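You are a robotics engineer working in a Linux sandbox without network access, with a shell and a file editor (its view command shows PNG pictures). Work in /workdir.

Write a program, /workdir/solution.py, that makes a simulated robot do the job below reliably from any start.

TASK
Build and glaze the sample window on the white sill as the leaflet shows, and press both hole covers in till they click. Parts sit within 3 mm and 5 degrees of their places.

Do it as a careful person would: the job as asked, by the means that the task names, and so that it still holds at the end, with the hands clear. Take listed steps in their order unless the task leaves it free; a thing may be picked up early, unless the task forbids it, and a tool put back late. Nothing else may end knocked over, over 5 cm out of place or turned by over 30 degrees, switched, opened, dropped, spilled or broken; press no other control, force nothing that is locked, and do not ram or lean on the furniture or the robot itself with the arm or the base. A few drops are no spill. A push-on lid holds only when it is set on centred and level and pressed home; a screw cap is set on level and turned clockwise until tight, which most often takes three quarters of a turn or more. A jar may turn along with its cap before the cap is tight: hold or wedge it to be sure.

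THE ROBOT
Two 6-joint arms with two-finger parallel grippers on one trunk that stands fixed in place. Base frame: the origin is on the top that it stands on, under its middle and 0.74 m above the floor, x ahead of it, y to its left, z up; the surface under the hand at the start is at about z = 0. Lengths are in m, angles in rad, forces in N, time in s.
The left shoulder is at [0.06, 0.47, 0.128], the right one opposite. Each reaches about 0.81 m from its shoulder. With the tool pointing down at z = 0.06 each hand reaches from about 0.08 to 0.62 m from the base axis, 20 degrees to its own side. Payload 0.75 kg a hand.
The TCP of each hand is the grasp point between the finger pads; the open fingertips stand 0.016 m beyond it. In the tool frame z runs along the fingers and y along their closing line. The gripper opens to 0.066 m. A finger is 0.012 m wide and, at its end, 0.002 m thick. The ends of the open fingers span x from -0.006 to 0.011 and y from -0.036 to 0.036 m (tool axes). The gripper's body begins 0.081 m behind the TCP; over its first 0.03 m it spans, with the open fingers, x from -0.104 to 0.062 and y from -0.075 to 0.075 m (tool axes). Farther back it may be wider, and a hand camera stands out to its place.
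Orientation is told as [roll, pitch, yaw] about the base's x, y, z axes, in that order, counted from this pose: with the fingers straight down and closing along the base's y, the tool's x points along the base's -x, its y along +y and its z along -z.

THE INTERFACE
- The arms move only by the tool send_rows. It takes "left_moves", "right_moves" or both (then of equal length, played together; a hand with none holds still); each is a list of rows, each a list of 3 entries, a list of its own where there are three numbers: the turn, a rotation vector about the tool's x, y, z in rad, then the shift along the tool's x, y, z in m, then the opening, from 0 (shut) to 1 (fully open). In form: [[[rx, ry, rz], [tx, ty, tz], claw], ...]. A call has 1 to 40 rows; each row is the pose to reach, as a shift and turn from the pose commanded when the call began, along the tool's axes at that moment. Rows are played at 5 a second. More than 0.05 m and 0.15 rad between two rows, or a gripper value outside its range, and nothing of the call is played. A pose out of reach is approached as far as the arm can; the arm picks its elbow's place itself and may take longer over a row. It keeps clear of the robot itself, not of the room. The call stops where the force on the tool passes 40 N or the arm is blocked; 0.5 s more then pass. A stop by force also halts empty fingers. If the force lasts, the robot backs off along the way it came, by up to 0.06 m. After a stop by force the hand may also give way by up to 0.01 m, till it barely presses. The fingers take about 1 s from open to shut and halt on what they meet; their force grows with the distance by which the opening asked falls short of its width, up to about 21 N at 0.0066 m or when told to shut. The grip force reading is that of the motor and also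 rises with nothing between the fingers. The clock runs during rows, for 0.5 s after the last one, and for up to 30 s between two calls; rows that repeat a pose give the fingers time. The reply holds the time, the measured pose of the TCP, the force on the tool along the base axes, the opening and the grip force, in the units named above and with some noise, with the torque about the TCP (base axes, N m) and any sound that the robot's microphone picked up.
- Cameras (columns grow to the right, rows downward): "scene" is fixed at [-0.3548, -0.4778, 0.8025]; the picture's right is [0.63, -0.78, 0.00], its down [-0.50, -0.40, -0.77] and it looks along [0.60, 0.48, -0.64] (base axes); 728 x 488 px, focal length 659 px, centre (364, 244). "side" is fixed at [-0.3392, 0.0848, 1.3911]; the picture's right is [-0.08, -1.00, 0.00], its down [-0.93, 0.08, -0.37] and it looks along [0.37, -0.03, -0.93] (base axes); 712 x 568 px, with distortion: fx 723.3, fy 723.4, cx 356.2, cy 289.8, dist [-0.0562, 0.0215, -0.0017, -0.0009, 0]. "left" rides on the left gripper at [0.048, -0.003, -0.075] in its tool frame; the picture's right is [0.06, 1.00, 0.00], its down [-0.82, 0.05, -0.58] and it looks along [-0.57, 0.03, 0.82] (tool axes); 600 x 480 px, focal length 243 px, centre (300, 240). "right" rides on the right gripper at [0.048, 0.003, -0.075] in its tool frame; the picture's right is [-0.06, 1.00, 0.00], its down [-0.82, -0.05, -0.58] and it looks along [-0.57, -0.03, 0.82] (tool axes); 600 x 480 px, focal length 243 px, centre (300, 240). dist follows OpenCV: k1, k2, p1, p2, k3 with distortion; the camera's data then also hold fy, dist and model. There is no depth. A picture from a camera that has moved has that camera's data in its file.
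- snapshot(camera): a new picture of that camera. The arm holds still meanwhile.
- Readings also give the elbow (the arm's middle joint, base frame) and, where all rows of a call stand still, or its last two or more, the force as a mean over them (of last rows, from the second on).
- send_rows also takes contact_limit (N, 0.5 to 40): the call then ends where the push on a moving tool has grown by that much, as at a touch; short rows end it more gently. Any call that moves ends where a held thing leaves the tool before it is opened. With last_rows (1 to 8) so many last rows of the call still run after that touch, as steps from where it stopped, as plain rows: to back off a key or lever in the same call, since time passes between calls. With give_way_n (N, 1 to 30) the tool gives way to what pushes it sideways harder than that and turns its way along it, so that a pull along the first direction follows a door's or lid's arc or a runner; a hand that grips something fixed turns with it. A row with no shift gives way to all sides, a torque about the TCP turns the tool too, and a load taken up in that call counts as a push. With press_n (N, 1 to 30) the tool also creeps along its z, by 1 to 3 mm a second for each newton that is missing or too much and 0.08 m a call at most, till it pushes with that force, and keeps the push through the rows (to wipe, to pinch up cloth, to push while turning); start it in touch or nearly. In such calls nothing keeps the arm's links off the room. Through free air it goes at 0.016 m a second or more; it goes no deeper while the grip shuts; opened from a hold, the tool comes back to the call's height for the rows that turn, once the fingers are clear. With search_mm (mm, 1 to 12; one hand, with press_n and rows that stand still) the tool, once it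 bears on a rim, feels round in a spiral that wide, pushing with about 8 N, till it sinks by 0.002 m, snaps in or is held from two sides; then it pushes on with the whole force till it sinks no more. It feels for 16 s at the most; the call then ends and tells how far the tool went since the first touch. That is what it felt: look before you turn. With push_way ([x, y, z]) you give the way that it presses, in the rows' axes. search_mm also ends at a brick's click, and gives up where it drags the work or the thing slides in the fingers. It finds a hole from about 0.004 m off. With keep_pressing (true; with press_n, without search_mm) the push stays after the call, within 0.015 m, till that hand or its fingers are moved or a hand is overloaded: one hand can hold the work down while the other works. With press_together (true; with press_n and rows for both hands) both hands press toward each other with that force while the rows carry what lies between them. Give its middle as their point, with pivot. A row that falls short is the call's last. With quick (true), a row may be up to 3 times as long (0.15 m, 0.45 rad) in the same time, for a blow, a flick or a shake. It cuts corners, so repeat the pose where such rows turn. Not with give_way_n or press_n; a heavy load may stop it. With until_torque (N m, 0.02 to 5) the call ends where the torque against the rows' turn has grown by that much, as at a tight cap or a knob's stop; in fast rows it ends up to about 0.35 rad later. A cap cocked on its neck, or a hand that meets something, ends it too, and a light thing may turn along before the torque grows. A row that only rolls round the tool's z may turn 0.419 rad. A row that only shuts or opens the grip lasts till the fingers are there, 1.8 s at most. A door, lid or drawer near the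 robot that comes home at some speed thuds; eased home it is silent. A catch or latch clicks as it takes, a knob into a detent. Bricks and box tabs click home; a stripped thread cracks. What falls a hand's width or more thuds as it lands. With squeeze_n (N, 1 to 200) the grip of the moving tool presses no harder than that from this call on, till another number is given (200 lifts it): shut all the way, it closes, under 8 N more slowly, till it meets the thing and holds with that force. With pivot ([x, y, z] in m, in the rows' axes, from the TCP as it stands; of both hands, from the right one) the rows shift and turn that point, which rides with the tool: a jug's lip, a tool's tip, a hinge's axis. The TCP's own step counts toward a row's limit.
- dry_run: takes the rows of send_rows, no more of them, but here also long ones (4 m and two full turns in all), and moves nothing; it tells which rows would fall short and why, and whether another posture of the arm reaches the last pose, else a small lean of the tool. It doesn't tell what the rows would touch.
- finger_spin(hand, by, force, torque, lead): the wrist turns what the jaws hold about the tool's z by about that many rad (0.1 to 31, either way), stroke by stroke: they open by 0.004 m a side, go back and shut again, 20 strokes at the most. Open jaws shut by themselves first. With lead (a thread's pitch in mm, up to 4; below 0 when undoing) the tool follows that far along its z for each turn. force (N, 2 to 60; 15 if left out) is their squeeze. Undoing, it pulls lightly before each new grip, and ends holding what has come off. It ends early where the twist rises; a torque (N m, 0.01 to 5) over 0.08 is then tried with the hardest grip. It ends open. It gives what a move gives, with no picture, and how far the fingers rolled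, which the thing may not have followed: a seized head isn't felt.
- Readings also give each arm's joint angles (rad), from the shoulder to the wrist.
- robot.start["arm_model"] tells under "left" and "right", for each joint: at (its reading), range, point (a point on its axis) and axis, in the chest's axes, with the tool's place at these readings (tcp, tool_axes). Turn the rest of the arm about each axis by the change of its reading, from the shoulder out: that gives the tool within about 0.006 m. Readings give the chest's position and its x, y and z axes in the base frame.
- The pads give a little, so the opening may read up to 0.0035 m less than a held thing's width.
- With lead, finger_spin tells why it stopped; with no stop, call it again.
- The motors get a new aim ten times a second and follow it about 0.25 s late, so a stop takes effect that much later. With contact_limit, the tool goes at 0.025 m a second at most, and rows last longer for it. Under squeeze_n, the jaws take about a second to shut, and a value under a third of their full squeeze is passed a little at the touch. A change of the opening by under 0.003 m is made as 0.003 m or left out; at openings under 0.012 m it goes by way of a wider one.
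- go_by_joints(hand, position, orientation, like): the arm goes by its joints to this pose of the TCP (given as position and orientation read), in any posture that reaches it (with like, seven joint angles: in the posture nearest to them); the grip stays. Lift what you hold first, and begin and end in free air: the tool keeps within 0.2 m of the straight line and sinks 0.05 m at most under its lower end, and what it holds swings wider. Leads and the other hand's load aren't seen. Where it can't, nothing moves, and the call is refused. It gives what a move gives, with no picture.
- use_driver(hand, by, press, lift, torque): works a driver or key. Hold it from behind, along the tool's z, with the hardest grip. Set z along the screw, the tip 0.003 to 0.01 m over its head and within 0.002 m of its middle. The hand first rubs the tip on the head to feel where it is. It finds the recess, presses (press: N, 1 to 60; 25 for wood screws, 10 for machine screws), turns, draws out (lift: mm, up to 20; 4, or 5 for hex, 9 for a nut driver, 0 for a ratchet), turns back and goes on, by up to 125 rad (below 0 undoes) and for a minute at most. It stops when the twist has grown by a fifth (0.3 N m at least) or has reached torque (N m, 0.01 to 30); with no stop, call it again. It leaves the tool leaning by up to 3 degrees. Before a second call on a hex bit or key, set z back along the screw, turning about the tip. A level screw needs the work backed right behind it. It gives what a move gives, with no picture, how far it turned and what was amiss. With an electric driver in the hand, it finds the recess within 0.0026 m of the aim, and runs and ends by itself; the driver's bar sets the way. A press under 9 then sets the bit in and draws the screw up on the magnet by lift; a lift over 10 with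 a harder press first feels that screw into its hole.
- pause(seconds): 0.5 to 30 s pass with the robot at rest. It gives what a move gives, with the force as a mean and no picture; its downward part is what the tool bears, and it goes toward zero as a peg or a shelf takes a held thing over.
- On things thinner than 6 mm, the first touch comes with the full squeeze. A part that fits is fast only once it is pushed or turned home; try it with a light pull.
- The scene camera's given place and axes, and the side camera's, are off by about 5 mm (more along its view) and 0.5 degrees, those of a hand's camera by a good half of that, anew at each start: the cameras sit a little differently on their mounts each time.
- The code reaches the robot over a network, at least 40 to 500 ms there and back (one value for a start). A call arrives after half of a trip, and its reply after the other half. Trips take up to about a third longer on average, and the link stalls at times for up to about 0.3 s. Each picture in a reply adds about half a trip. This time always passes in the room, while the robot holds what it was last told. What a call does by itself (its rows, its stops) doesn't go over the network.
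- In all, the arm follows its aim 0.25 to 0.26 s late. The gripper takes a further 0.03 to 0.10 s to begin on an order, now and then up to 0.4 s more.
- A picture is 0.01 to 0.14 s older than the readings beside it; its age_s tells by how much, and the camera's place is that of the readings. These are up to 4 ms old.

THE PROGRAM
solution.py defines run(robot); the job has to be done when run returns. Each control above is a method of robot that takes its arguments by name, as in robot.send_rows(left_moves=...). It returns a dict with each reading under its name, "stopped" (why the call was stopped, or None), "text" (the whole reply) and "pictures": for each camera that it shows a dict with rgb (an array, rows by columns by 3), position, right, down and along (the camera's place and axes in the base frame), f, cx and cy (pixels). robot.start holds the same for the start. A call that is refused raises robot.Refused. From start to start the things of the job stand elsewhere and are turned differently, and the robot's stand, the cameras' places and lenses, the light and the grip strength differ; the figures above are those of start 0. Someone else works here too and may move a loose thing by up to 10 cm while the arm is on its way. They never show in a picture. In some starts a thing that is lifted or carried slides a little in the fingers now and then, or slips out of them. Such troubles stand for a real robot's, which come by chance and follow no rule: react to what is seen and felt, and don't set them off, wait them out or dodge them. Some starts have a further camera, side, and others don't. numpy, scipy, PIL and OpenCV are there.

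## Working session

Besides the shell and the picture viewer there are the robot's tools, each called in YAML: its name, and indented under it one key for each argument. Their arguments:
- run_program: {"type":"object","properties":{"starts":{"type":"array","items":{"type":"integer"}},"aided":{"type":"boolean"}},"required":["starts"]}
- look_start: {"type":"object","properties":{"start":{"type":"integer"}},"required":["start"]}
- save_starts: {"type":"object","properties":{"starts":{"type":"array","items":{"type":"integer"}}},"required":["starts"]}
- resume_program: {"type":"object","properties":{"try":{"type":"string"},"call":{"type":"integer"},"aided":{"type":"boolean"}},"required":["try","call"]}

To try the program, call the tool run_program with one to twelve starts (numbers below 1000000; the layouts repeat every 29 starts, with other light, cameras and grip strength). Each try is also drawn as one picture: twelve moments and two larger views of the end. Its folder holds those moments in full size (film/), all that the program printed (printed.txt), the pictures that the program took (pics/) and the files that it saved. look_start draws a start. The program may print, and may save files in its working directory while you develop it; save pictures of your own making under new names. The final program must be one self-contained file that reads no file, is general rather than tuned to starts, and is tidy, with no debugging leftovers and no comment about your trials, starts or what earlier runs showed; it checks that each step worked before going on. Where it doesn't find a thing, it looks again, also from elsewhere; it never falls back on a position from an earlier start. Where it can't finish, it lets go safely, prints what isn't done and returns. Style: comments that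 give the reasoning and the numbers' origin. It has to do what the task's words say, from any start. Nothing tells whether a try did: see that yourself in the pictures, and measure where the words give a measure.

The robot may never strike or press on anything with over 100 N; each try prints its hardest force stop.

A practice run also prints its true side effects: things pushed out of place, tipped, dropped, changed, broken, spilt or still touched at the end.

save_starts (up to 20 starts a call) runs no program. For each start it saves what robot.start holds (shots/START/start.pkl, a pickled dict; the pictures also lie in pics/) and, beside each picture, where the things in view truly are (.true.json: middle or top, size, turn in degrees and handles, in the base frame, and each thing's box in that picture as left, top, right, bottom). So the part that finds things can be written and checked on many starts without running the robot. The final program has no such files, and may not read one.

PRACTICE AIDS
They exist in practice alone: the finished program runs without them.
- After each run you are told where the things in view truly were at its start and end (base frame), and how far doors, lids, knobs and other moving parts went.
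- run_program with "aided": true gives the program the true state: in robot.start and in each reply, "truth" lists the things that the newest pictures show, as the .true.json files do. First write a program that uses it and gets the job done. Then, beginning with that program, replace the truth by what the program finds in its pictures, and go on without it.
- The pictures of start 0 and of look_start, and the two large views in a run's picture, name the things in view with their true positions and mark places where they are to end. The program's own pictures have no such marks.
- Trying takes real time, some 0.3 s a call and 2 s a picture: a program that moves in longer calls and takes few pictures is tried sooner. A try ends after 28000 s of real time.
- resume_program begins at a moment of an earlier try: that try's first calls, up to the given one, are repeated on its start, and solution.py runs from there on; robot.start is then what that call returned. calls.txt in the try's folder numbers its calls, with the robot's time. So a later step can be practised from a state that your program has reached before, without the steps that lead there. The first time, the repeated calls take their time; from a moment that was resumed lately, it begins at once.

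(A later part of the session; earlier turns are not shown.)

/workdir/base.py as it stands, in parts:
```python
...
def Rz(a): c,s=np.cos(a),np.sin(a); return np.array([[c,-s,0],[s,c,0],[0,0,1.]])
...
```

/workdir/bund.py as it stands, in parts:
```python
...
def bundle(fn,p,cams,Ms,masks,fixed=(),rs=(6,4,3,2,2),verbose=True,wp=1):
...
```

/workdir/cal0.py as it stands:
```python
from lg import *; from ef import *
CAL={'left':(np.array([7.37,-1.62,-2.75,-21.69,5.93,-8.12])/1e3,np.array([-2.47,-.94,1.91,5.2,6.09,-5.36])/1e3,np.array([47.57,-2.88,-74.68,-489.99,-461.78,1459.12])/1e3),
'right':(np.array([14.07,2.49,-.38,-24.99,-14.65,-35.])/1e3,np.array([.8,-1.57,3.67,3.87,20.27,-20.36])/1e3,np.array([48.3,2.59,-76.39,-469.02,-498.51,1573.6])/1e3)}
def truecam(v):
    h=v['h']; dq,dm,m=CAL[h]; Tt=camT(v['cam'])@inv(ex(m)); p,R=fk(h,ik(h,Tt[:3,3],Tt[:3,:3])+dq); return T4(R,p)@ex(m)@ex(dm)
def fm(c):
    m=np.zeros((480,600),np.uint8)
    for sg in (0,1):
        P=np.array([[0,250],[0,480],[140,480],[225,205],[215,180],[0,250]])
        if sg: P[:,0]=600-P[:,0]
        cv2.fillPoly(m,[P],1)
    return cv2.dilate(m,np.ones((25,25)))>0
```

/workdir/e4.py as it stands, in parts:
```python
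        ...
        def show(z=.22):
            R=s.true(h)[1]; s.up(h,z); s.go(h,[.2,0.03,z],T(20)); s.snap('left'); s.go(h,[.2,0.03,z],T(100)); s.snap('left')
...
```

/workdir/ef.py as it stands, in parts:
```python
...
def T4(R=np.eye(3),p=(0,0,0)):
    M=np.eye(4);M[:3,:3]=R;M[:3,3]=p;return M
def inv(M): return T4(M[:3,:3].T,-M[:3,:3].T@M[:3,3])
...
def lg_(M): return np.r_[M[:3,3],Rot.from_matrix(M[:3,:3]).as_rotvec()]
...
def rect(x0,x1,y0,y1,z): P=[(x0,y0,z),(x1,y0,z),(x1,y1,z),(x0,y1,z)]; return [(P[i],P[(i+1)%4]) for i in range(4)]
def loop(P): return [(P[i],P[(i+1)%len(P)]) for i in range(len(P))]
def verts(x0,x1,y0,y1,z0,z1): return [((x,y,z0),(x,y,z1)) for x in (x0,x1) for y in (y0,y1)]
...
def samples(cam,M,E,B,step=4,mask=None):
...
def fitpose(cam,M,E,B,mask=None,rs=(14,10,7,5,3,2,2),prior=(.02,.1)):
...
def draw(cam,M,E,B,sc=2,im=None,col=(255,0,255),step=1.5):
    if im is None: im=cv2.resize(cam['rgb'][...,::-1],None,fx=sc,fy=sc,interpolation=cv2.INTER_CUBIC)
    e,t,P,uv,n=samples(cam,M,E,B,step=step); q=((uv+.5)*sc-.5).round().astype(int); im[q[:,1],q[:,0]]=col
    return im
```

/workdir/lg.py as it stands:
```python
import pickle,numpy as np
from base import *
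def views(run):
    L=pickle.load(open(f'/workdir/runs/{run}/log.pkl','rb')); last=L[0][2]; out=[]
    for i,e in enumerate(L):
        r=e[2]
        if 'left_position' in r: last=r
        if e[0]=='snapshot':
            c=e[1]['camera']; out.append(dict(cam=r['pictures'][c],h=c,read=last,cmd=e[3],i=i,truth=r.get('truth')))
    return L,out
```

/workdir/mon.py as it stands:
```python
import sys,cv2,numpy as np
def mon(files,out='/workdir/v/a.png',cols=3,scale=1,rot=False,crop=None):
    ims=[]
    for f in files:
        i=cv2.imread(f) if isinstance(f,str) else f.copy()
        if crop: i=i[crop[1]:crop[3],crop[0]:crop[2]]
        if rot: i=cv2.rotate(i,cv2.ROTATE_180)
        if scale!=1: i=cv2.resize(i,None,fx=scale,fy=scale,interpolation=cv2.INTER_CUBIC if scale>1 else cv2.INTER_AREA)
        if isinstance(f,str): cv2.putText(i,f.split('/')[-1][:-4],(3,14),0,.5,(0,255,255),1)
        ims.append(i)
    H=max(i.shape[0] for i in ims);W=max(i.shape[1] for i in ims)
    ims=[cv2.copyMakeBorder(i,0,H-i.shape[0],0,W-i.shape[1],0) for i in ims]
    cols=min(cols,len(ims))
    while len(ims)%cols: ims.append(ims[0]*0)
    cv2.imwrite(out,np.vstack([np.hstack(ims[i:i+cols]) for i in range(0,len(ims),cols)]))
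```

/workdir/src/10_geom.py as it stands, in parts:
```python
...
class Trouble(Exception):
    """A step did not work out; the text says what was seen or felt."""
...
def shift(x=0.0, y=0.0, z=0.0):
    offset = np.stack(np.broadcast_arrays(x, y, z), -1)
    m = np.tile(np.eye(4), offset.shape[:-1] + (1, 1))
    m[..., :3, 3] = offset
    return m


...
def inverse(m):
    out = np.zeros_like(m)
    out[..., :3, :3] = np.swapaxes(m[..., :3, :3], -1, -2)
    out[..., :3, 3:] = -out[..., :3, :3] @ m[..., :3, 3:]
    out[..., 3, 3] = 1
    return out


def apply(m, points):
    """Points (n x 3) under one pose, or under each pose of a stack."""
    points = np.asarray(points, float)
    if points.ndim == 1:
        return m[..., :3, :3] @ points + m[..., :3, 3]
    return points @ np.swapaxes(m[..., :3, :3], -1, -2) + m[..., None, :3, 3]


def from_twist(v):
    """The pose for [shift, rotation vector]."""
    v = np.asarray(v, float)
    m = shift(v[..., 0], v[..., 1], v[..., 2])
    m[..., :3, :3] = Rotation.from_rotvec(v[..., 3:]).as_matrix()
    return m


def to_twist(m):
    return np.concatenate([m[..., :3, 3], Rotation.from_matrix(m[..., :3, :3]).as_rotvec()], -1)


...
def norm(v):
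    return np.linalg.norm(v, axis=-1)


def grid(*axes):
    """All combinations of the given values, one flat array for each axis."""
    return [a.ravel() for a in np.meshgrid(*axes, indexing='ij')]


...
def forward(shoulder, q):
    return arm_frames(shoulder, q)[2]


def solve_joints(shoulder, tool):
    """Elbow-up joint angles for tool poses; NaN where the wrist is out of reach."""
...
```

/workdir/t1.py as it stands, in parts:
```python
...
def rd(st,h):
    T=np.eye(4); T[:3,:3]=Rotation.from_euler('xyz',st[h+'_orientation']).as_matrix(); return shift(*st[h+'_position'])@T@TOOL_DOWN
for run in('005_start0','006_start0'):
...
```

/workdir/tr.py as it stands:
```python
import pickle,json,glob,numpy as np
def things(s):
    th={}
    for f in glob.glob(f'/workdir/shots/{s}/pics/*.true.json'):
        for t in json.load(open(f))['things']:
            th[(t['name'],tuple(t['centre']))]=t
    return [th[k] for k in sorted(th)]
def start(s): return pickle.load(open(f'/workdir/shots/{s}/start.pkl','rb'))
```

```bash
cd /workdir; cat > src/20_shapes.py <<'E'


# ---------------------------------------------------------------------------
# Shapes. All sizes are in mm and were measured by fitting these models to
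# close pictures from the hand cameras. A shape stands on its own z = 0.
# ---------------------------------------------------------------------------

TABLE, RED, WOOD, BLUE, WHITE, GREY, BLACK, PLAIN = range(8)     # colour classes


def ring(points):
    return [(points[i], points[(i + 1) % len(points)]) for i in range(len(points))]


def rectangle(x0, x1, y0, y1, z):
    return ring([(x0, y0, z), (x1, y0, z), (x1, y1, z), (x0, y1, z)])


def uprights(x0, x1, y0, y1, z0, z1):
    return [((x, y, z0), (x, y, z1)) for x in (x0, x1) for y in (y0, y1)]


def circle(x, y, z, radius, corners=20):
    return [(x + radius * np.cos(a), y + radius * np.sin(a), z)
            for a in np.arange(corners) * 2 * np.pi / corners]


def box(x0, x1, y0, y1, z0, z1):
    return [sorted((x0, x1)), sorted((y0, y1)), sorted((z0, z1))]


def box_edges(x0, x1, y0, y1, z0, z1):
    return (rectangle(x0, x1, y0, y1, z0) + rectangle(x0, x1, y0, y1, z1)
            + uprights(x0, x1, y0, y1, z0, z1))


def patch(colour, xs, ys, zs):
    """Points that should show in the given colour."""
    return [(x, y, z, colour) for x, y, z in itertools.product(xs, ys, zs)]


class Shape:
    """edges: what the fine fit looks for; solids: boxes that hide edges; marks: coloured
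    points for the coarse search; bulk: boxes that the hands keep off; bodies: corner sets of
    round pieces, whose outline depends on the view."""

    def __init__(self, name, edges, solids, marks, bulk=None, bodies=()):
        self.name = name
        self.edges = np.array(edges, float).reshape(-1, 2, 3) * MM
        self.solids = np.array(solids, float).reshape(-1, 3, 2) * MM
        self.marks = np.array([m[:3] for m in marks], float) * MM
        self.colours = np.array([m[3] for m in marks], int)
        self.bodies = [np.array(b, float) * MM for b in bodies]
        if bulk is None:
            self.bulk = np.stack([self.solids[..., 0].min(0), self.solids[..., 1].max(0)], -1)[None]
        else:
            self.bulk = np.array(bulk, float) * MM
        self.low, self.high = self.bulk[..., 0].min(0), self.bulk[..., 1].max(0)
        self.middle = (self.low + self.high) / 2
        self.corners = np.array(list(itertools.product(*zip(self.low, self.high))))
        self.skin = np.vstack([box_skin(b) for b in self.bulk])


def box_skin(bounds, spacing=0.009):
    """Points on the faces of a box, close enough that no finger passes between them."""
    axes = [np.linspace(a, b, int(np.ceil((b - a) / spacing)) + 1) for a, b in bounds]
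    points = np.stack(grid(*axes), -1)
    return points[((points == bounds[:, 0]) | (points == bounds[:, 1])).any(1)]


# The sill's frame: x across it, y along it. Heights count from the table.
BOARD_TOP, SILL_TOP = 12.0, 40.3
SOCKET_Y, RECESS_Y = 178.2, (-126.1, -52.05, 52.05, 126.1)
SOCKET_DEPTH, RECESS_DEPTH = 23.0, 5.0


def make_jig():
    """The white sill, clamped on its wooden board."""
    top, rail_top, clamp_top = SILL_TOP, SILL_TOP + 7.9, BOARD_TOP + 11.6
    edges = (rectangle(-45, 45, -215, 215, BOARD_TOP) + rectangle(-18, 18, -190, 190, BOARD_TOP)
             + uprights(-18, 18, -190, 190, BOARD_TOP, top))
    bulk = [box(-45, 45, -215, 215, 0, BOARD_TOP), box(-18, 18, -190, 190, BOARD_TOP, top)]
    solids = list(bulk)
    marks = (patch(WHITE, (-14, 0, 14), (-155, -95, -83, -25, 25, 83, 95, 155), [top])
             + patch(WOOD, (-40, -27, 27, 40), (-195, -90, -30, 30, 90, 195), [BOARD_TOP])
             + patch(WOOD, (-20, 0, 20), (-209, -200, 200, 209), [BOARD_TOP])
             + patch(TABLE, (-52, 52), range(-200, 201, 50), [0])
             + patch(TABLE, (-30, -10, 10, 30), (-223, 223), [0]))
    for y in (-SOCKET_Y, 0, SOCKET_Y):
        edges += rectangle(-14.2, 14.2, y - 8.2, y + 8.2, top)
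    for y in RECESS_Y:
        edges += rectangle(-11.5, 11.5, y - 13.4, y + 13.4, top)
    for end in (-1, 1):
        edges.append(((-18, end * 190, top), (18, end * 190, top)))
        near, far = end * 22.65, end * 155.4
        for side in (-1, 1):
            outer, inner = side * 18, side * 14.65
            rail = (outer, inner, near, far)
            clamp = (outer, side * 37.9, end * 115.9, end * 164.9, BOARD_TOP, clamp_top)
            edges += rectangle(*rail, rail_top) + uprights(*rail, top, rail_top) + box_edges(*clamp)
            edges += [((inner, near, top), (inner, far, top)), ((outer, 0, top), (outer, near, top)),
                      ((outer, far, top), (outer, end * 190, top))]
            solids += [box(*rail, top - 1, rail_top), box(*clamp)]
            bulk += [box(*rail, top, rail_top), box(*clamp)]
        marks += patch(RED, (-34, -28, -22), end * np.linspace(120, 161, 5), [clamp_top])
    return Shape('sill', edges, solids, marks, bulk)


def make_spigot():
    """16 x 28 x 46, with both ends chamfered."""
    edges = box_edges(-8, 8, -14, 14, 3.3, 42.7)
    for z, shoulder in ((0, 3.3), (46, 42.7)):
        edges += rectangle(-6, 6, -12, 12, z)
        edges += [((8 * i, 14 * j, shoulder), (6 * i, 12 * j, z)) for i in (-1, 1) for j in (-1, 1)]
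    solids = [box(-8, 8, -14, 14, 3.3, 42.7), box(-6, 6, -12, 12, 0, 46)]
    return Shape('spigot', edges, solids, patch(GREY, (-5.5, 5.5), (-11, 0, 11), (4, 17, 30, 43)))


def make_block():
    """A setting block: 26 along its groove (x), 22 wide, 18 high."""
    half = [(11, 2), (11, 18), (6.9, 18), (3.75, 11.6), (3.75, 7.7)]
    profile = half + [(-y, z) for y, z in reversed(half)]
    edges = [((-13, y, z), (13, y, z)) for y, z in profile]
    for x in (-13, 13):
        edges += ring([(x, y, z) for y, z in profile])
    solids = [box(-13, 13, -11, 11, 2, 7.7), box(-11, 11, -9, 9, 0, 3)]
    for side in (-1, 1):
        solids += [box(-13, 13, side * 11, side * 6.9, 2, 18), box(-13, 13, side * 11, side * 3.75, 2, 11.6)]
    return Shape('setting block', edges, solids, patch(BLUE, (-11, 0, 11), (-9, 9), (3, 9, 16)))


POST_HEIGHT = 104.0


def make_post(name, grooves):
    """A tube, 23.8 x 36 outside, with a glazing groove toward each side of x in grooves."""
    h, wall, lip = POST_HEIGHT, 11.9, 20.6
    back = -lip if -1 in grooves else -wall
    edges = rectangle(-8.2, 8.2, -14.2, 14.2, h) + rectangle(-8.2, 8.2, -14.2, 14.2, 0)
    solids = []
    for side in (-1, 1):
        y = side * 18
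        edges += ring([(back, y, 0), (lip, y, 0), (lip, y, h), (back, y, h)])
        solids += [box(side * 8.2, side * wall, -18, 18, 0, h), box(-wall, wall, side * 14.2, y, 0, h)]
        if side not in grooves:
            edges += [((side * wall, -18, z), (side * wall, 18, z)) for z in (0, h)]
            continue
        inner, outer = side * wall, side * lip
        edges += [((inner, -6.9, h), (inner, 6.9, h)), ((inner, -3.8, 0), (inner, 3.8, 0))]
        for s in (-1, 1):
            face = [(s * 18, h), (s * 6.9, h), (s * 3.8, h - 6), (s * 3.8, 0), (s * 18, 0)]
            edges += ring([(outer, *p) for p in face])[:-1]
            edges += [((inner, *p), (outer, *p)) for p in face[1:4]]
            solids += [box(side * 8.2, outer, s * 6.9, s * 18, 0, h),
                       box(side * 8.2, outer, s * 3.8, s * 18, 0, h - 6)]
    marks = patch(PLAIN, (back + 3, lip - 3), (-15, 15), np.linspace(4, h - 3, 7))
    return Shape(name, edges, solids, marks)


PANE_HEIGHT = 98.0


def make_pane(name):
    size = (-75.5, 75.5, -3, 3, 0, PANE_HEIGHT)
    return Shape(name, box_edges(*size), [box(*size)], patch(BLUE, range(-70, 71, 20), [0], (40, 65, 93)))


def make_rail():
    size = (-190, 190, -18, 18, 19, 37)
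    edges = box_edges(*size)
    marks = (patch(WHITE, np.linspace(-160, 160, 9), (-14, 14), [37])
             + patch(WHITE, (-186, 186), (-14, -10, 10, 14), [37]))
    return Shape('head rail', edges, [box(*size)], marks, [box(-190, 190, -18, 18, 0, 37)])


def make_cover():
    head = circle(0, 0, 16, 9) + circle(0, 0, 14.5, 10.5) + circle(0, 0, 10, 10.5)
    stem = circle(0, 0, 10, 6) + circle(0, 0, 0, 6)
    return Shape('hole cover', [], [box(-7, 7, -7, 7, 10, 16)], patch(BLACK, (-6, 0, 6), (-6, 0, 6), [13]),
                 [box(-10.5, 10.5, -10.5, 10.5, 0, 16)], [head, stem])


JIG, SPIGOT, BLOCK, RAIL, COVER = make_jig(), make_spigot(), make_block(), make_rail(), make_cover()
STILE, MULLION = make_post('stile', [1]), make_post('mullion', [-1, 1])
GREEN_PANE, BLUE_PANE = make_pane('green pane'), make_pane('blue pane')
E
cat > src/30_vision.py <<'E'


# ---------------------------------------------------------------------------
# Pictures
# ---------------------------------------------------------------------------

# Corners of a finger's outline in the tool frame, y counted outward from the pad: the tip's
# near and far corner, a point up the inner edge and one up the outer edge.
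FINGER_CORNERS = np.array([[8.21, 0.65, 16.62], [-1.17, -0.07, 14.73],
                           [-24.62, 6.47, -50.0], [16.47, 19.38, -25.0]]) * MM


def finger_corners(gap, side):
    return (FINGER_CORNERS + [0, gap / 2, 0]) * [1, side, 1]


def ramp(value, zero, one):
    return np.clip((value - zero) / (one - zero), 0, 1)


def given_pose(picture):
    axes = np.array([picture['right'], picture['down'], picture['along']], float).T
    pose = shift(*picture['position'])
    pose[:3, :3] = Rotation.from_matrix(axes).as_matrix()
    return pose


class View:
    """One picture, as a pinhole camera would have taken it."""

    def __init__(self, picture, arm=None):
        self.rgb = np.ascontiguousarray(picture['rgb'], np.uint8)
        self.focal = picture['f']
        self.centre = np.array([picture['cx'], picture['cy']]) - 0.5    # pixel i spans i .. i + 1
        if picture.get('dist') is not None:
            lens = np.array([[self.focal, 0, self.centre[0]], [0, self.focal, self.centre[1]], [0, 0, 1]])
            self.rgb = cv2.undistort(self.rgb, lens, np.asarray(picture['dist'], float))
        self.size = np.array(self.rgb.shape[1::-1])
        self.given = given_pose(picture)
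        self.arm = arm
        self.free = np.zeros(self.rgb.shape[:2], bool)      # pixels that show the room
        self.free[4:-4, 4:-4] = True
        self._classes = None
        if arm is not None:
            self.joints, self.gap = arm.joints_for_camera(self.given), arm.gap
            self.mask_fingers()

    @property
    def pose(self):
        """Where the camera was, by the arm's present calibration."""
        if self.arm is None:
            return self.given
        return forward(self.arm.shoulder, self.joints + self.arm.offsets) @ self.arm.mount

    def project(self, points):
        """Pixels for points in the camera's frame."""
        return points[..., :2] / np.maximum(points[..., 2:], 1e-3) * self.focal + self.centre

    def pixels(self, points):
        """Rows, columns and whether the picture shows the room there."""
        uv = np.clip(self.project(points), 0, self.size - 1).round().astype(int)
        rows, columns = uv[..., 1], uv[..., 0]
        return rows, columns, self.free[rows, columns] & (points[..., 2] > 0.02)

    def mask_fingers(self):
        mask = np.zeros(self.free.shape, np.uint8)
        for side in (-1, 1):
            near, far, inner, outer = finger_corners(self.gap, side)
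            outline = [outer + [0, side * 0.15, 0], outer, near, far, inner]
            uv = self.project(apply(inverse(self.arm.mount), outline))
            cv2.fillPoly(mask, [np.vstack([uv, [uv[0, 0], uv[-1, 1]]]).round().astype(np.int32)], 1)
        self.free &= cv2.dilate(mask, np.ones((7, 7), np.uint8)) == 0

    def tone(self):
        """Near-logarithmic brightness, so that edges count alike in light and shade."""
        return np.log(self.rgb.astype(np.float32) + 25) * 100

    @property
    def classes(self):
        """How well each pixel fits each colour class, 0 to 255."""
        if self._classes is None:
            self._classes = self.classify()
        return self._classes

    def classify(self):
        light = np.log(cv2.GaussianBlur(self.rgb.astype(np.float32), (0, 0), 0.7) + 4)
        green, yellow = light[..., 1] - light[..., 0], light[..., 1] - light[..., 2]
        bright = light[..., 1]
        # The green table is the white balance: it reads 0.42 and 0.14 where grey reads 0 and 0.
        table = self.free & (green > 0.25) & (yellow > -0.05) & (yellow < 0.4) & (bright > 3.7)
        if table.sum() > 2000:
            green = green - np.clip(np.median(green[table]) - 0.42, -0.12, 0.12)
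            yellow = yellow - np.clip(np.median(yellow[table]) - 0.16, -0.12, 0.12)
        bright = bright - (np.median(bright[table]) if table.sum() > 2000 else 4.7)
        plain = ramp(green, 0.29, 0.21) * ramp(green, -0.3, -0.2) * ramp(np.abs(yellow), 0.28, 0.18)
        maps = [None] * 8
        maps[TABLE] = ramp(green, 0.21, 0.29) * ramp(yellow, -0.14, -0.04)
        maps[RED] = ramp(green, -0.5, -0.7)
        maps[WOOD] = ramp(green, -0.02, -0.12) * ramp(green, -0.7, -0.5) * ramp(yellow, 0.15, 0.25)
        maps[BLUE] = ramp(yellow, -0.12, -0.26) * ramp(green, 0.1, 0.25)
        maps[WHITE] = plain * ramp(bright, -0.3, 0.1)
        maps[GREY] = plain * ramp(bright, -1.2, -0.9)
        maps[BLACK] = plain * ramp(bright, -0.2, -0.55)
        maps[PLAIN] = plain
        return (np.array(maps) * 255).astype(np.uint8)


def hidden(points, eye, boxes, shrink=0.15 * MM):
    """Whether the line from each point to the eye passes through one of the boxes."""
    way = eye - points
    way = np.where(np.abs(way) < 1e-9, 1e-9, way)[:, None]
    a = (boxes[None, :, :, 0] + shrink - points[:, None]) / way
    b = (boxes[None, :, :, 1] - shrink - points[:, None]) / way
    enter, leave = np.minimum(a, b).max(2), np.maximum(a, b).min(2)
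    return ((leave > enter) & (leave > 0) & (enter < 1)).any(1)


def blocked(points, eye, blockers):
    """Whether other things, given as (shape, pose), stand between the points and the eye."""
    out = np.zeros(len(points), bool)
    for shape, pose in blockers:
        back = inverse(pose)
        out |= hidden(apply(back, points), apply(back, eye), shape.bulk, -0.5 * MM)
    return out


def colour_score(view, shape, poses, keep=slice(None)):
    """For poses in the camera's frame: the share of marks in the right colour less the share
    in a wrong one. Marks that can't be seen count for nothing."""
    rows, columns, seen = view.pixels(apply(poses, shape.marks[keep]))
    return (seen * (view.classes[shape.colours[keep], rows, columns] / 127.5 - 1)).mean(-1)


def climb(score, start, spread, rounds=7, count=250):
    """Maximise a rough score by sampling ever closer round the best tenth of the samples."""
    random = np.random.default_rng(0)
    middle, spread = np.array(start, float), np.array(spread, float)
    for _ in range(rounds):
        tries = middle + spread * random.standard_normal((count, len(middle)))
        tries[0] = middle
        best = tries[np.argsort(-score(tries))[:count // 10]]
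        middle, spread = best.mean(0), 0.75 * best.std(0) + 0.25 * spread
    return middle, float(score(middle[None])[0])


# ---------------------------------------------------------------------------
# Fitting a shape's edges to pictures
# ---------------------------------------------------------------------------

def outline_edges(view, shape, pose):
    """The shape's own edges, and the outlines that its round pieces have in this view."""
    edges, earlier = [shape.edges], []
    for body in shape.bodies:
        uv = view.project(apply(pose, body)).astype(np.float32)
        hull = cv2.convexHull(uv, returnPoints=False)[:, 0]
        pairs = np.stack([hull, np.roll(hull, -1)], 1)
        keep = [all(cv2.pointPolygonTest(other, tuple(map(float, uv[pair].mean(0))), True) < -0.5
                    for other in earlier) for pair in pairs]
        edges.append(body[pairs[keep]])
        earlier.append(uv[hull])
    return np.concatenate(edges)


def edge_samples(view, camera, shape, pose, blockers=(), spacing=4.0):
    """Visible points on the shape's edges, with their pixels and the edges' normals there."""
    seen_as = inverse(camera) @ pose
    edges = outline_edges(view, shape, seen_as)
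    way = edges[:, 1] - edges[:, 0]
    ends = [np.clip(view.project(apply(seen_as, edges[:, i])), -300, 900) for i in (0, 1)]
    counts = np.maximum((norm(ends[1] - ends[0]) / spacing).round().astype(int), 1)
    edge = np.repeat(np.arange(len(edges)), counts)
    along = (np.arange(len(edge)) - np.repeat(np.cumsum(counts) - counts, counts) + 0.5) / counts[edge]
    points, way = edges[edge, 0] + along[:, None] * way[edge], way[edge]
    keep = view.pixels(apply(seen_as, points))[2]
    points, way = points[keep], way[keep]
    keep = ~hidden(points, inverse(seen_as)[:3, 3], shape.solids)
    points, way = points[keep], way[keep]
    keep = ~blocked(apply(pose, points), camera[:3, 3], blockers)
    points, way = points[keep], way[keep]
    uv = view.project(apply(seen_as, points))
    step = view.project(apply(seen_as, points + 1e-3 * way)) - uv
    return points, uv, np.stack([-step[:, 1], step[:, 0]], 1) / (norm(step)[:, None] + 1e-12)


def cross_sections(tone, uv, normals, reach):
    """The picture's slope across each edge, in half pixels from -reach to reach."""
    steps = np.arange(-reach - 1, reach + 1.01, 0.5)
    tangents = normals[:, ::-1] * [1, -1]
    section = 0
    for aside in (-1.5, -0.5, 0.5, 1.5):
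        at = (uv[:, None] + steps[:, None] * normals[:, None] + aside * tangents[:, None]).astype(np.float32)
        section = section + cv2.remap(tone, at[..., 0], at[..., 1], cv2.INTER_CUBIC,
                                      borderMode=cv2.BORDER_REPLICATE) / 4
    return steps[1:-1], section[:, 2:] - section[:, :-2]


def best_peak(steps, slope, reach):
    """Offset and strength of the strongest slope, with nearer ones preferred."""
    inner = slope[:, 1:-1]
    peak = (inner >= slope[:, :-2]) & (inner > slope[:, 2:]) & (inner > 3)      # 3: above the grain
    merit = np.where(peak, np.sqrt(np.abs(inner)) * np.exp(-0.5 * (steps[1:-1] / (0.7 * reach)) ** 2), 0)
    i, j = np.arange(len(slope)), merit.argmax(1) + 1
    a, b, c = slope[i, j - 1], slope[i, j], slope[i, j + 1]
    offset = steps[j] + np.clip(0.25 * (a - c) / np.minimum(a - 2 * b + c, -1e-6), -0.5, 0.5)
    return offset, np.where(merit.max(1) > 0, b, 0)


def twist_jacobian(view, frame, points, normals):
    """Pixels along the normals for a twist about frame (its pose in the camera's frame)."""
    depth = points[:, 2:]
    pull = np.hstack([normals / depth, -(normals * points[:, :2]).sum(1)[:, None] / depth ** 2]) * view.focal
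    return np.hstack([pull @ frame[:3, :3], np.cross(points - frame[:3, 3], pull) @ frame[:3, :3]])


class Fit:
    """pose; information about a twist in the fit's frame; support: the share of the visible
    edge that was found; found: how many samples that is."""

    def __init__(self, pose, information, support, found):
        self.pose, self.information, self.support, self.found = pose, information, support, found


def fit_edges(shape, pose, sights, frame, sigma, reaches=(6, 4, 3, 2), blockers=()):
    """Move the pose till the shape's edges lie on the pictures' edges.

    sights are (view, camera pose). The pose is expected to be right to sigma, as a twist about
    frame. Each round searches reach pixels to both sides of every edge."""
    tones = [view.tone() for view, _ in sights]
    prior = np.diag(1 / np.asarray(sigma, float) ** 2)
    held, twist = inverse(frame) @ pose, np.zeros(6)
    for reach in reaches:
        matches = []
        for (view, camera), tone in zip(sights, tones):
            points, uv, normals = edge_samples(view, camera, shape, pose, blockers)
            if len(points):
                steps, slope = cross_sections(tone, uv, normals, reach)
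                offset, strength = best_peak(steps, np.sqrt((slope ** 2).mean(2)), reach)
                matches.append((view, inverse(camera), points, uv + offset[:, None] * normals, normals, strength))
        if not matches:
            return Fit(pose, np.zeros((6, 6)), 0.0, 0.0)
        strength = np.concatenate([m[5] for m in matches])
        for _ in range(4):
            moved = frame @ shift(*twist[:3])
            jacobian, misses = [], []
            for view, back, points, goal, normals, _ in matches:
                seen = apply(back @ pose, points)
                jacobian.append(twist_jacobian(view, back @ moved, seen, normals))
                misses.append(((view.project(seen) - goal) * normals).sum(1))
            jacobian, misses = np.vstack(jacobian), np.concatenate(misses)
            # Neighbouring samples err alike, so each counts as if it were good to reach / 2 pixels.
            weight = np.minimum(strength / 12, 1) / (1 + (4 * misses / reach) ** 2) * (2 / reach) ** 2
            information = jacobian.T @ (jacobian * weight[:, None])
            twist = twist - np.linalg.solve(information + prior, jacobian.T @ (weight * misses) + prior @ twist)
            pose = frame @ from_twist(twist) @ held
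    hits = np.minimum(strength / 8, 1) * np.exp(-0.5 * (misses / 0.7) ** 2)
    return Fit(pose, information, float(hits.mean()), float(hits.sum()))


def fit_mount(view, mount):
    """The camera's true place on the hand, from where the dark, open fingers show."""
    edges = []
    for side in (-1, 1):
        near, far, inner, outer = finger_corners(view.gap, side)
        # Each edge runs so that its normal points away from the finger.
        edges += [pair[::side] for pair in ((near, far), (far, inner), (outer, near))]
    points = np.vstack([np.linspace(a, b, int(norm(b - a) / MM) + 2)[1:-1] for a, b in edges])
    ways = np.vstack([np.tile(b - a, (int(norm(b - a) / MM), 1)) for a, b in edges])
    tone = view.tone().mean(2)
    prior = np.diag(1 / np.array([2.5 * MM] * 3 + [0.004] * 3) ** 2)    # the stated mounting errors
    twist = np.zeros(6)
    for reach in (20, 14, 10, 6, 4, 3, 2, 2):
        back = from_twist(twist) @ inverse(mount)
        uv = view.project(apply(back, points))
        step = view.project(apply(back, points + 1e-3 * ways)) - uv
        normals = np.stack([-step[:, 1], step[:, 0]], 1) / norm(step)[:, None]
        offset, strength = best_peak(*cross_sections(tone, uv, normals, reach), reach)
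        strength = strength * ((uv > 3) & (uv < view.size - 4)).all(1)
        goal = uv + offset[:, None] * normals
        for _ in range(3):
            seen = apply(from_twist(twist) @ inverse(mount), points)
            misses = ((view.project(seen) - goal) * normals).sum(1)
            jacobian = twist_jacobian(view, np.eye(4), seen, normals)
            weight = np.minimum(strength / 12, 1) / (1 + (4 * misses / reach) ** 2) * (2 / reach) ** 2
            twist = twist - np.linalg.solve(jacobian.T @ (jacobian * weight[:, None]) + prior,
                                            jacobian.T @ (weight * misses) + prior @ twist)
    return mount @ inverse(from_twist(twist)), float(((strength > 6) & (np.abs(misses) < 0.7)).mean())
E
cat > src/40_arm.py <<'E'


# ---------------------------------------------------------------------------
# The arms
# ---------------------------------------------------------------------------

FULL_GAP = 0.066
# The hand cameras' nominal places in the tool frame, as the start pictures give them.
MOUNTS = {'left': from_twist([0.0476, -0.0028, -0.0755, -0.4901, -0.4616, 1.4592]),
          'right': from_twist([0.0476, 0.0028, -0.0755, -0.4691, -0.4981, 1.5740])}
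# How far each joint's aim must lead it before friction lets it move (rad): a little under
# what the readings show, so that making up for it doesn't overshoot.
DEAD_BAND = np.array([2.5, 8.0, 5.5, 3.0, 2.5, 2.0]) * 1e-3


class Link:
    """The robot, with its newest readings."""

    def __init__(self, robot):
        self.robot, self.readings = robot, robot.start

    def call(self, name, **arguments):
        try:
            reply = getattr(self.robot, name)(**arguments)
        except self.robot.Refused as refusal:
            raise Trouble(f'{name} was refused: {refusal}') from refusal
        if 'left_position' in reply:
            self.readings = reply
        return reply


class Arm:
    """One arm. Poses and joints are true ones unless they are called read or aim: the true
    joints are the read ones plus offsets, which calibration finds."""

    def __init__(self, link, side):
        self.link, self.side = link, side
        start = link.robot.start
        self.shoulder = np.add(start['chest position'], start['arm_model'][side]['point'][1]).round(3)
        self.offsets = np.zeros(6)
        self.mount = MOUNTS[side]
        # A picture's camera place differs from the tool's reading by a fixed shift.
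        seen = given_pose(start['pictures'][side]) @ inverse(MOUNTS[side])
        self.camera_bias = shift(*(self.read_pose() - seen)[:3, 3])
        self.aim = self.read_joints()
        self.lead = np.zeros(6)         # how much of the dead band the aim has taken up
        self.opening = FULL_GAP
        self.holding = None

    def reading(self, name):
        return self.link.readings[f'{self.side}_{name}']

    @property
    def gap(self):
        return self.reading('finger_gap')

    def read_pose(self):
        pose = shift(*self.reading('position'))
        pose[:3, :3] = Rotation.from_euler('xyz', self.reading('orientation')).as_matrix()
        return pose @ TOOL_DOWN

    def read_joints(self):
        q = solve_joints(self.shoulder, self.read_pose())
        if np.isnan(q).any():       # fully stretched: the coarser joint readings will do
            q = np.array(self.reading('joint angles'))[[0, 1, 3, 4, 5, 6]]
            q = q * ([-1, 1, 1, -1, 1, -1] if self.side == 'left' else 1)
        return q

    def joints_for_camera(self, camera):
        q = solve_joints(self.shoulder, self.camera_bias @ camera @ inverse(MOUNTS[self.side]))
        return self.read_joints() if np.isnan(q).any() else q

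    def joints(self):
        return self.read_joints() + self.offsets

    def pose(self):
        return forward(self.shoulder, self.joints())

    def solve(self, tool):
        return solve_joints(self.shoulder, tool)

    def look(self):
        return View(self.link.call('snapshot', camera=self.side)['pictures'][self.side], self)

    def rows(self, aims):
        poses = inverse(forward(self.shoulder, self.aim)) @ forward(self.shoulder, aims)
        claw = float(np.clip(self.opening / FULL_GAP, 0, 1))
        return [[twist[3:].tolist(), twist[:3].tolist(), claw] for twist in to_twist(poses)]

    def play(self, aims, **options):
        """Send rows of aimed joints; tells why the robot stopped, if it did."""
        for first in range(0, len(aims), 40):
            part = np.array(aims[first:first + 40])
            before = self.read_joints()
            reply = self.link.call('send_rows', **{f'{self.side}_moves': self.rows(part)}, **options)
            if reply['stopped'] or 'out of reach' in reply['text']:
                self.aim, self.lead = self.read_joints(), np.zeros(6)
                return reply['stopped'] or 'out of reach'
            lead = self.lead + (part[-1] - self.aim) - (self.read_joints() - before)
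            self.aim, self.lead = part[-1], np.clip(lead, -DEAD_BAND, DEAD_BAND)
        return None

    def follow(self, path, speed=0.03):
        """Move through these joints with at most speed metres a row, easing in and out."""
        path = np.vstack([self.aim, np.asarray(path) - self.offsets])
        fine = np.vstack([np.linspace(a, b, 8, endpoint=False) for a, b in zip(path, path[1:])] + [path[-1]])
        poses = forward(self.shoulder, fine)
        steps = to_twist(inverse(poses[:-1]) @ poses[1:])
        # A row may turn 0.15 rad; 0.12 leaves room for the bends between the fine steps.
        rows = np.maximum.reduce([norm(steps[:, :3]) / speed, norm(steps[:, 3:]) / 0.12,
                                  np.abs(np.diff(fine, axis=0)).max(1) / 0.12]) + 1e-6
        along = np.r_[0, np.cumsum(rows)]
        pace = np.minimum.reduce([np.ones(99), np.arange(1, 100) / 3])
        for count in range(1, 400):
            pace = np.minimum(np.minimum(np.arange(1, count + 1), np.arange(count, 0, -1)) / 2.5, 1)
            if pace.sum() >= along[-1]:
                break
        marks = np.cumsum(pace) / pace.sum() * along[-1]
        return self.play(np.stack([np.interp(marks, along, fine[:, j]) for j in range(6)], 1))

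    def grip(self, opening, rows=1):
        """A row that only moves the fingers lasts till they are there."""
        self.opening = float(np.clip(opening, 0, FULL_GAP))
        return self.play([self.aim] * rows)

    def miss(self, goal, point):
        """How far a point of the tool is from where goal has it, and the turn that is missing."""
        pose = self.pose()
        return apply(goal, point) - apply(pose, point), to_twist(goal @ inverse(pose))[3:]

    def nudge(self, goal, point, gain=0.9):
        """One corrected step toward goal, with each joint's dead band made up for.

        A small turn is left as it is: the wrist joints stick and jump by 0.005 rad and more,
        which would upset the point more than the turn matters."""
        pose, q = self.pose(), self.joints()
        if norm(self.miss(goal, point)[1]) < 0.012:
            goal = shift(*(apply(goal, point) - apply(pose, point))) @ pose
        step = (self.solve(goal) - q) * gain
        if np.isnan(step).any():
            return 'out of reach'
        step = step + (np.sign(step) * DEAD_BAND - self.lead) * ramp(np.abs(step), 2e-4, 8e-4)
        count = int(max(norm(goal[:3, 3] - pose[:3, 3]) / 0.006, np.abs(step).sum() / 0.1)) + 1
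        return self.play(np.linspace(self.aim, self.aim + step, count + 1)[1:])
E
cat > dev.py <<'E'
import glob, os, pickle, sys, numpy as np, cv2
np.set_printoptions(precision=2,suppress=True,linewidth=200)
def source(upto='99'):
    return ''.join(open(f).read() for f in sorted(glob.glob('/workdir/src/*.py')) if os.path.basename(f)[:2]<=upto)
def load(g,upto='99'):
    for f in sorted(glob.glob('/workdir/src/*.py')):
        if os.path.basename(f)[:2]<=upto: exec(compile(open(f).read(),f,'exec'),g)
class Refused(Exception): pass
class Still:
    Refused=Refused
    def __init__(s,start): s.start=start
E
cat > t2.py <<'E'
import dev; dev.load(globals())
import tr,time
from mon import mon
A=[];ims=[]
for s in range(29):
    L=Link(dev.Still(tr.start(s)))
    for h in('left','right'):
        a=Arm(L,h); v=View(L.readings['pictures'][h],a); t=time.time(); m,q=fit_mount(v,a.mount); A.append(np.r_[to_twist(inverse(a.mount)@m)*1e3,q]); 
        if s<2: print(A[-1],time.time()-t,a.shoulder)
        a.mount=m; v=View(L.readings['pictures'][h],a)
        if s in(1,3,5,9,14,26) and h=='right':
            c=v.classes.astype(float)/255; col=np.array([[0,120,0],[0,0,255],[0,140,255],[255,0,0],[120,120,120],[120,120,120],[0,0,0],[0,0,0]]); col[BLACK]=(160,0,160)
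            ims+=[v.rgb[...,::-1].copy(),(np.clip(np.einsum('khw,kc->hwc',c,col),0,255)*(.3+.7*v.free[...,None])).astype(np.uint8)]
A=np.array(A); print(A.mean(0),A.std(0),np.sort(A[:,6])[:8]); mon(ims,cols=4,scale=.8,rot=True)
E
python t2.py
```

```text
[-2.33 -0.81  1.28  2.29  2.4   1.53  0.99] 0.025113582611083984 [0.06 0.47 0.13]
[ 2.22 -1.36  3.09  1.38  2.09  0.23  0.98] 0.021768569946289062 [ 0.06 -0.47  0.13]
[ 0.79  1.08 -3.5   1.58  3.2   1.99  0.99] 0.02391958236694336 [0.06 0.47 0.13]
[ 0.3   2.47 -4.22  3.03 -2.3   7.35  1.  ] 0.02294301986694336 [ 0.06 -0.47  0.13]
[ 0.22  0.21 -0.49 -0.23  0.29  0.68  0.96] [1.67 2.16 3.17 2.18 3.53 2.83 0.1 ] [0.48 0.52 0.69 0.95 0.96 0.96 0.96 0.96]
```

View /workdir/v/a.png

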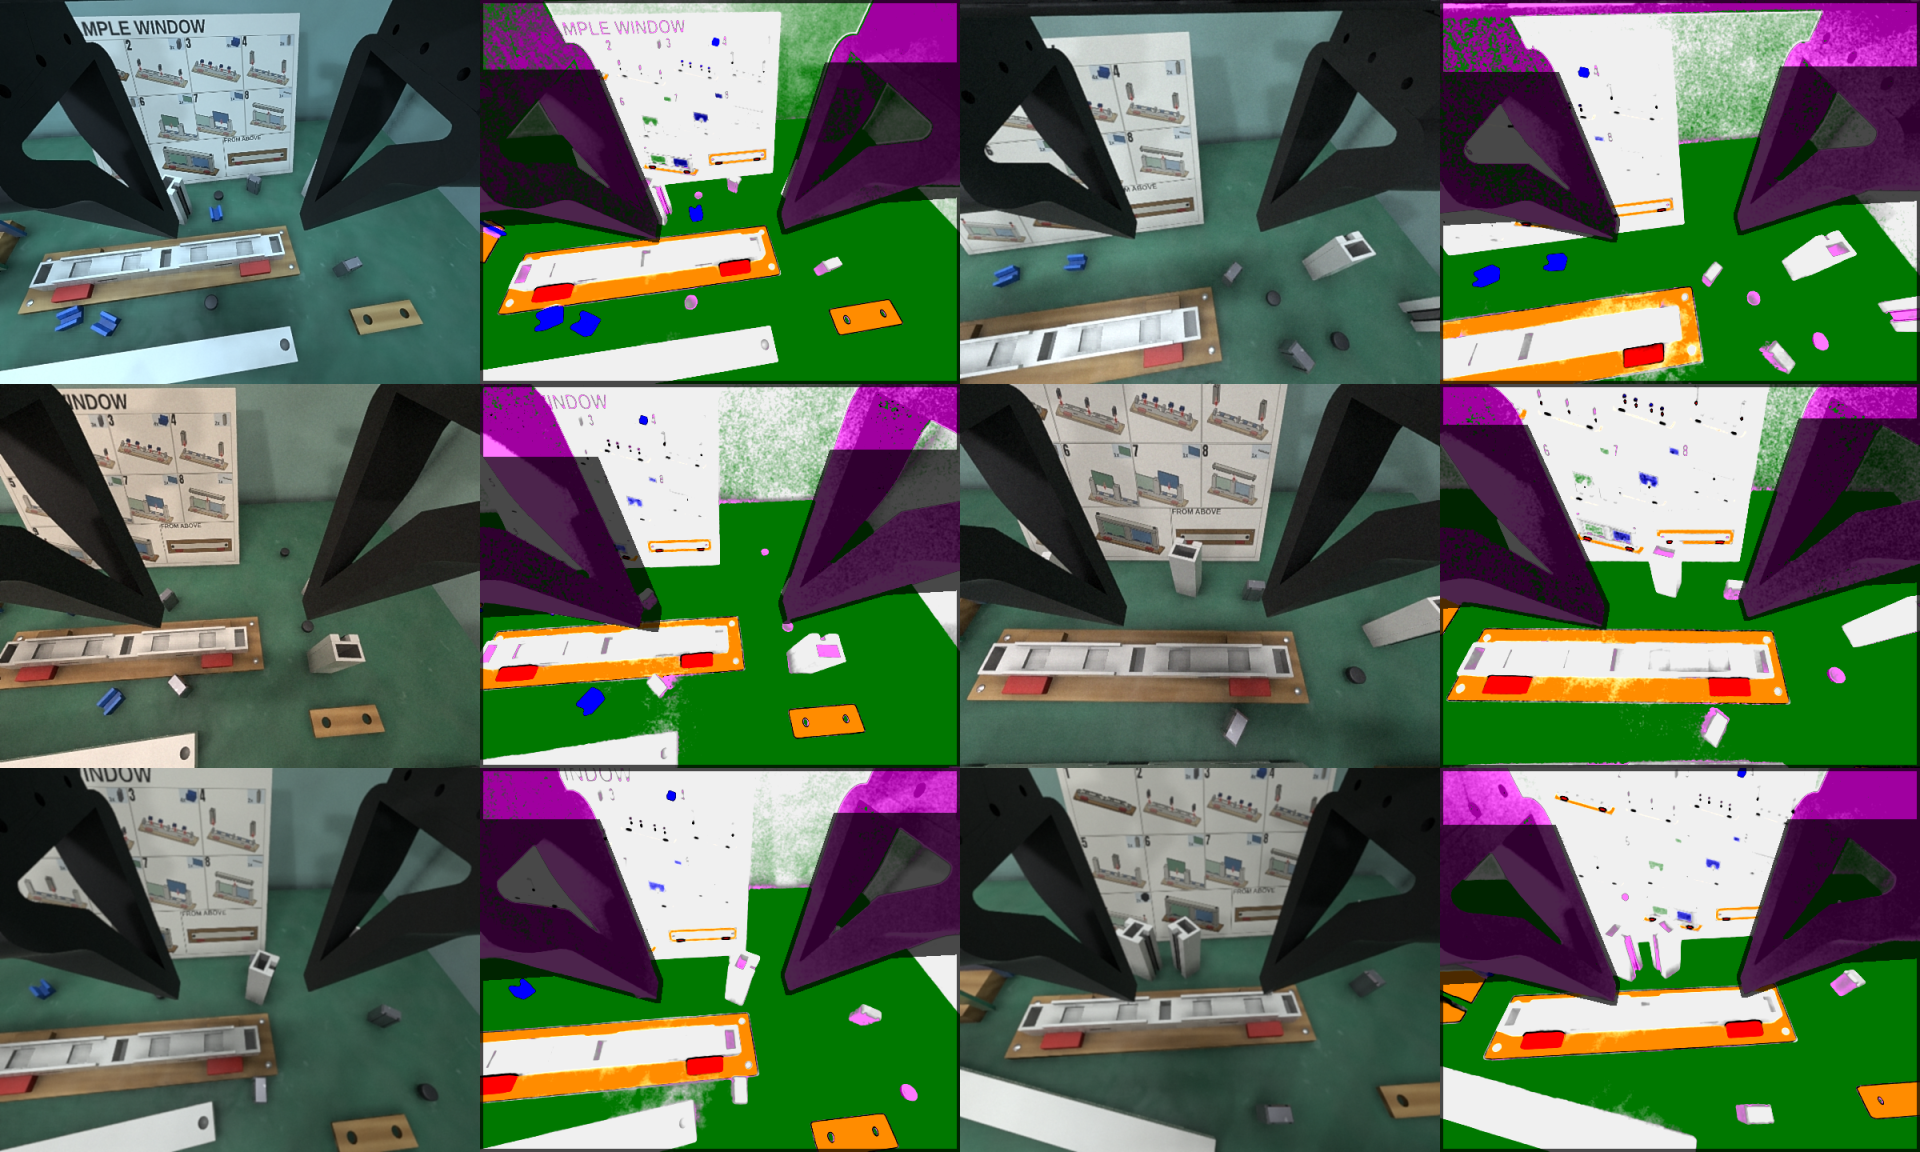

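```bash
cd /workdir; python - <<'E'
import re
p='src/30_vision.py'; s=open(p).read()
s=s.replace("""            cv2.fillPoly(mask, [np.vstack([uv, [uv[0, 0], uv[-1, 1]]]).round().astype(np.int32)], 1)
""","""            uv[-1] = uv[-2] + (uv[-1] - uv[-2]) * 2     # the inner edge runs on out of the picture
            cv2.fillPoly(mask, [np.vstack([uv, [uv[0, 0], uv[-1, 1]]]).round().astype(np.int32)], 1)
        mask[-25:] = 1      # the gripper's body may show along the lower border
""")
s=s.replace("offset, strength = best_peak(*cross_sections(tone, uv, normals, reach), reach)","offset, strength = best_peak(*cross_sections(tone, uv, normals, reach), 10 * reach)")
s=s.replace("tone = view.tone().mean(2)\n","# Capping the brightness leaves the fingers' outline as the only strong edge.\n    tone = view.tone().mean(2)\n    tone = np.minimum(tone, np.median(tone[~view.free]) + 55)\n")
s=s.replace("ramp(green, 0.29, 0.21)","ramp(green, 0.25, 0.17)").replace("ramp(green, 0.21, 0.29)","ramp(green, 0.17, 0.25)")
open(p,'w').write(s)
E
python t2.py; cat bund.py; cat > b4.py <<'E'
from cal0 import *; from mon import *; from bund import *
L,V=views('006_start0')
def fin(E,B): return np.array(E,float)/1e3,np.array(B,float)/1e3
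def bx(*a): return rect(*a[:4],a[4])+rect(*a[:4],a[5])+verts(*a)
def circ(x,y,z,r,n=12): return loop([(x+r/np.cos(np.pi/n)**.66*np.cos(a),y+r/np.cos(np.pi/n)**.66*np.sin(a),z) for a in np.arange(n)*2*np.pi/n])
def rail(p):
    g=type('o',(),p); a=(-g.L,g.L,-g.W,g.W,g.z0,g.H)
    return fin(rect(*a[:4],g.H)+verts(*a)+[((s*g.L,-g.W,g.z0),(s*g.L,g.W,g.z0)) for s in(-1,1)]+circ(g.hy,0,g.H,g.hr)+circ(-g.hy,0,g.H,g.hr),[box(*a)])
def rack(p):
    g=type('o',(),p); E=[];B=[]
    for y in(-g.d,g.d):
        a=(-g.L,g.L,y-g.t,y+g.t,g.z0,g.H); E+=rect(*a[:4],g.H)+verts(*a); B.append(box(*a))
    a=(-g.rl,g.rl,-g.rw,g.rw,0,g.rh); E+=bx(*a); B.append(box(*a))
    return fin(E,B)
def leaf(p):
    g=type('o',(),p); return fin(loop([(0,-g.W,g.z0),(0,g.W,g.z0),(g.D,g.W,g.H),(g.D,-g.W,g.H)]),[box(500,501,0,1,0,1)])
ims=[]
def go(fn,p,c,yaw,fixed,ks,zc,rs=(10,7,5,3)):
    S=T4(Rz(np.radians(yaw)),c); cams=[];Ms=[];W=[]; E,B=fn(p)
    for k in ks:
        v=V[k]; Tc=truecam(v); M=inv(Tc)@S
        try: M,inf=fitpose(v['cam'],M,E,B,fm(0),rs=rs,prior=(.002,.004))
        except Exception: continue
        if len(inf['e'])<40: continue
        cams.append(v['cam']);Ms.append(M);W.append(Tc)
    p,Ms,rr=bundle(fn,p,cams,Ms,[fm(0)]*len(Ms),fixed=fixed,rs=(8,6,4,3,3,2,2),verbose=False)
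    print(len(cams),np.round(rr,2),{k:round(float(v),2) for k,v in p.items()}); print(np.round(np.median([lg_(w@M) for w,M in zip(W,Ms)],0)*1e3,1))
    E,B=fn(p)
    for k in (0,len(Ms)//2,len(Ms)-1): ims.append(draw(cams[k],Ms[k],E,B,1,step=3))
go(rail,dict(L=190,W=18,z0=19,H=37,hy=178,hr=6),[.164,.041,0],-92,('W','H'),list(range(48,54))+list(range(84,90)),.03)
go(rack,dict(L=75.5,t=3,d=30,z0=6,H=104,rl=50,rw=48,rh=26),[.351,.415,0],-90,('H','d','z0'),range(66,84),.05)
mon(ims,cols=3,rot=True)
from scipy.optimize import least_squares
E
python b4.py
```

```text
[-2.3  -0.9   1.63  2.77  2.01  1.32  0.99] 0.03053140640258789 [0.06 0.47 0.13]
[ 2.14 -1.44  3.41  2.26  2.32 -0.64  0.98] 0.0248870849609375 [ 0.06 -0.47  0.13]
[ 0.98  0.79 -2.74  3.3   2.05  3.61  0.91] 0.02507638931274414 [0.06 0.47 0.13]
[ 0.2   2.26 -3.74  2.84 -1.64  7.17  0.99] 0.024524927139282227 [ 0.06 -0.47  0.13]
[ 0.24 -0.04 -0.04  0.67  0.39  0.57  0.97] [1.75 2.21 3.3  2.29 3.18 3.12 0.03] [0.88 0.89 0.89 0.9  0.91 0.91 0.92 0.93]
from ef import *
def bundle(fn,p,cams,Ms,masks,fixed=(),rs=(6,4,3,2,2),verbose=True,wp=1):
    p=dict(p); keys=[k for k in p if k not in fixed]; p00=dict(p)
    imgs=[c['rgb'].astype(np.float32) for c in cams]
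    for r in rs:
        E,B=fn(p); D=[]
        for k in keys:
            q=dict(p);q[k]+=.01; D.append((fn(q)[0]-E)/.01)
        D=np.array(D); obs=[]
        for c,M,m,img in zip(cams,Ms,masks,imgs):
            e,t,P,uv,n=samples(c,M,E,B,mask=m,step=3); off,g=search(img,uv,n,r) if len(uv) else (np.zeros(0),np.zeros(0)); obs.append((e,t,uv+off[:,None]*n,n,g))
        for it in range(3):
            E,B=fn(p); H=np.eye(len(keys))*wp; b=-wp*np.array([p[k]-p00[k] for k in keys],float); st=[]; rr=[]
            for c,M,(e,t,tgt,n,g) in zip(cams,Ms,obs):
                X=tf(M,E[e,0]+t[:,None]*(E[e,1]-E[e,0])); res=((pj(c,X)-tgt)*n).sum(1); w=np.minimum(g/20,1)/(1+(res/(r*.25))**2)
                Jx=np.c_[n/X[:,2:],-(n*X[:,:2]).sum(1)/X[:,2]**2]*c['f']; J=np.c_[Jx,np.cross(X,Jx)]
                dP=D[:,e,0]+t[None,:,None]*(D[:,e,1]-D[:,e,0]); K=np.einsum('knj,nj->nk',dP,Jx@M[:3,:3])
                A=np.linalg.inv(J.T@(J*w[:,None])+np.diag([1e4]*3+[1e2]*3)); C=J.T@(K*w[:,None]); a=-J.T@(w*res)
                H+=K.T@(K*w[:,None])-C.T@A@C; b+=-K.T@(w*res)-C.T@A@a; st.append((A,C,a)); rr.append(np.sqrt((w*res**2).sum()/max(w.sum(),1e-9)))
            d=np.linalg.solve(H,b)
            for k,x in zip(keys,d): p[k]+=x
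            Ms=[ex(A@(a-C@d))@M for M,(A,C,a) in zip(Ms,st)]
        if verbose: print(r,np.round(np.mean(rr),3),{k:round(float(p[k]),2) for k in keys})
    return p,Ms,rr
12 [0.13 0.16 0.16 0.12 0.17 0.15 0.12 0.12 0.12 0.12 0.15 0.13] {'L': 189.43, 'W': 18.0, 'z0': 15.55, 'H': 37.0, 'hy': 177.4, 'hr': 6.25}
[ 1.6430e+02  4.1500e+01 -9.0000e-01 -4.0000e+00  3.4000e+00 -1.6031e+03]
18 [0.25 0.21 0.26 0.3  0.32 0.27 0.21 0.21 0.2  0.26 0.27 0.23 0.16 0.23
 0.24 0.2  0.21 0.23] {'L': 75.35, 't': 2.75, 'd': 30.0, 'z0': 6.0, 'H': 104.0, 'rl': 52.17, 'rw': 49.87, 'rh': 29.38}
[ 3.5020e+02  4.1360e+02  2.0000e-01  3.0000e-01 -3.5000e+00 -1.5691e+03]
```

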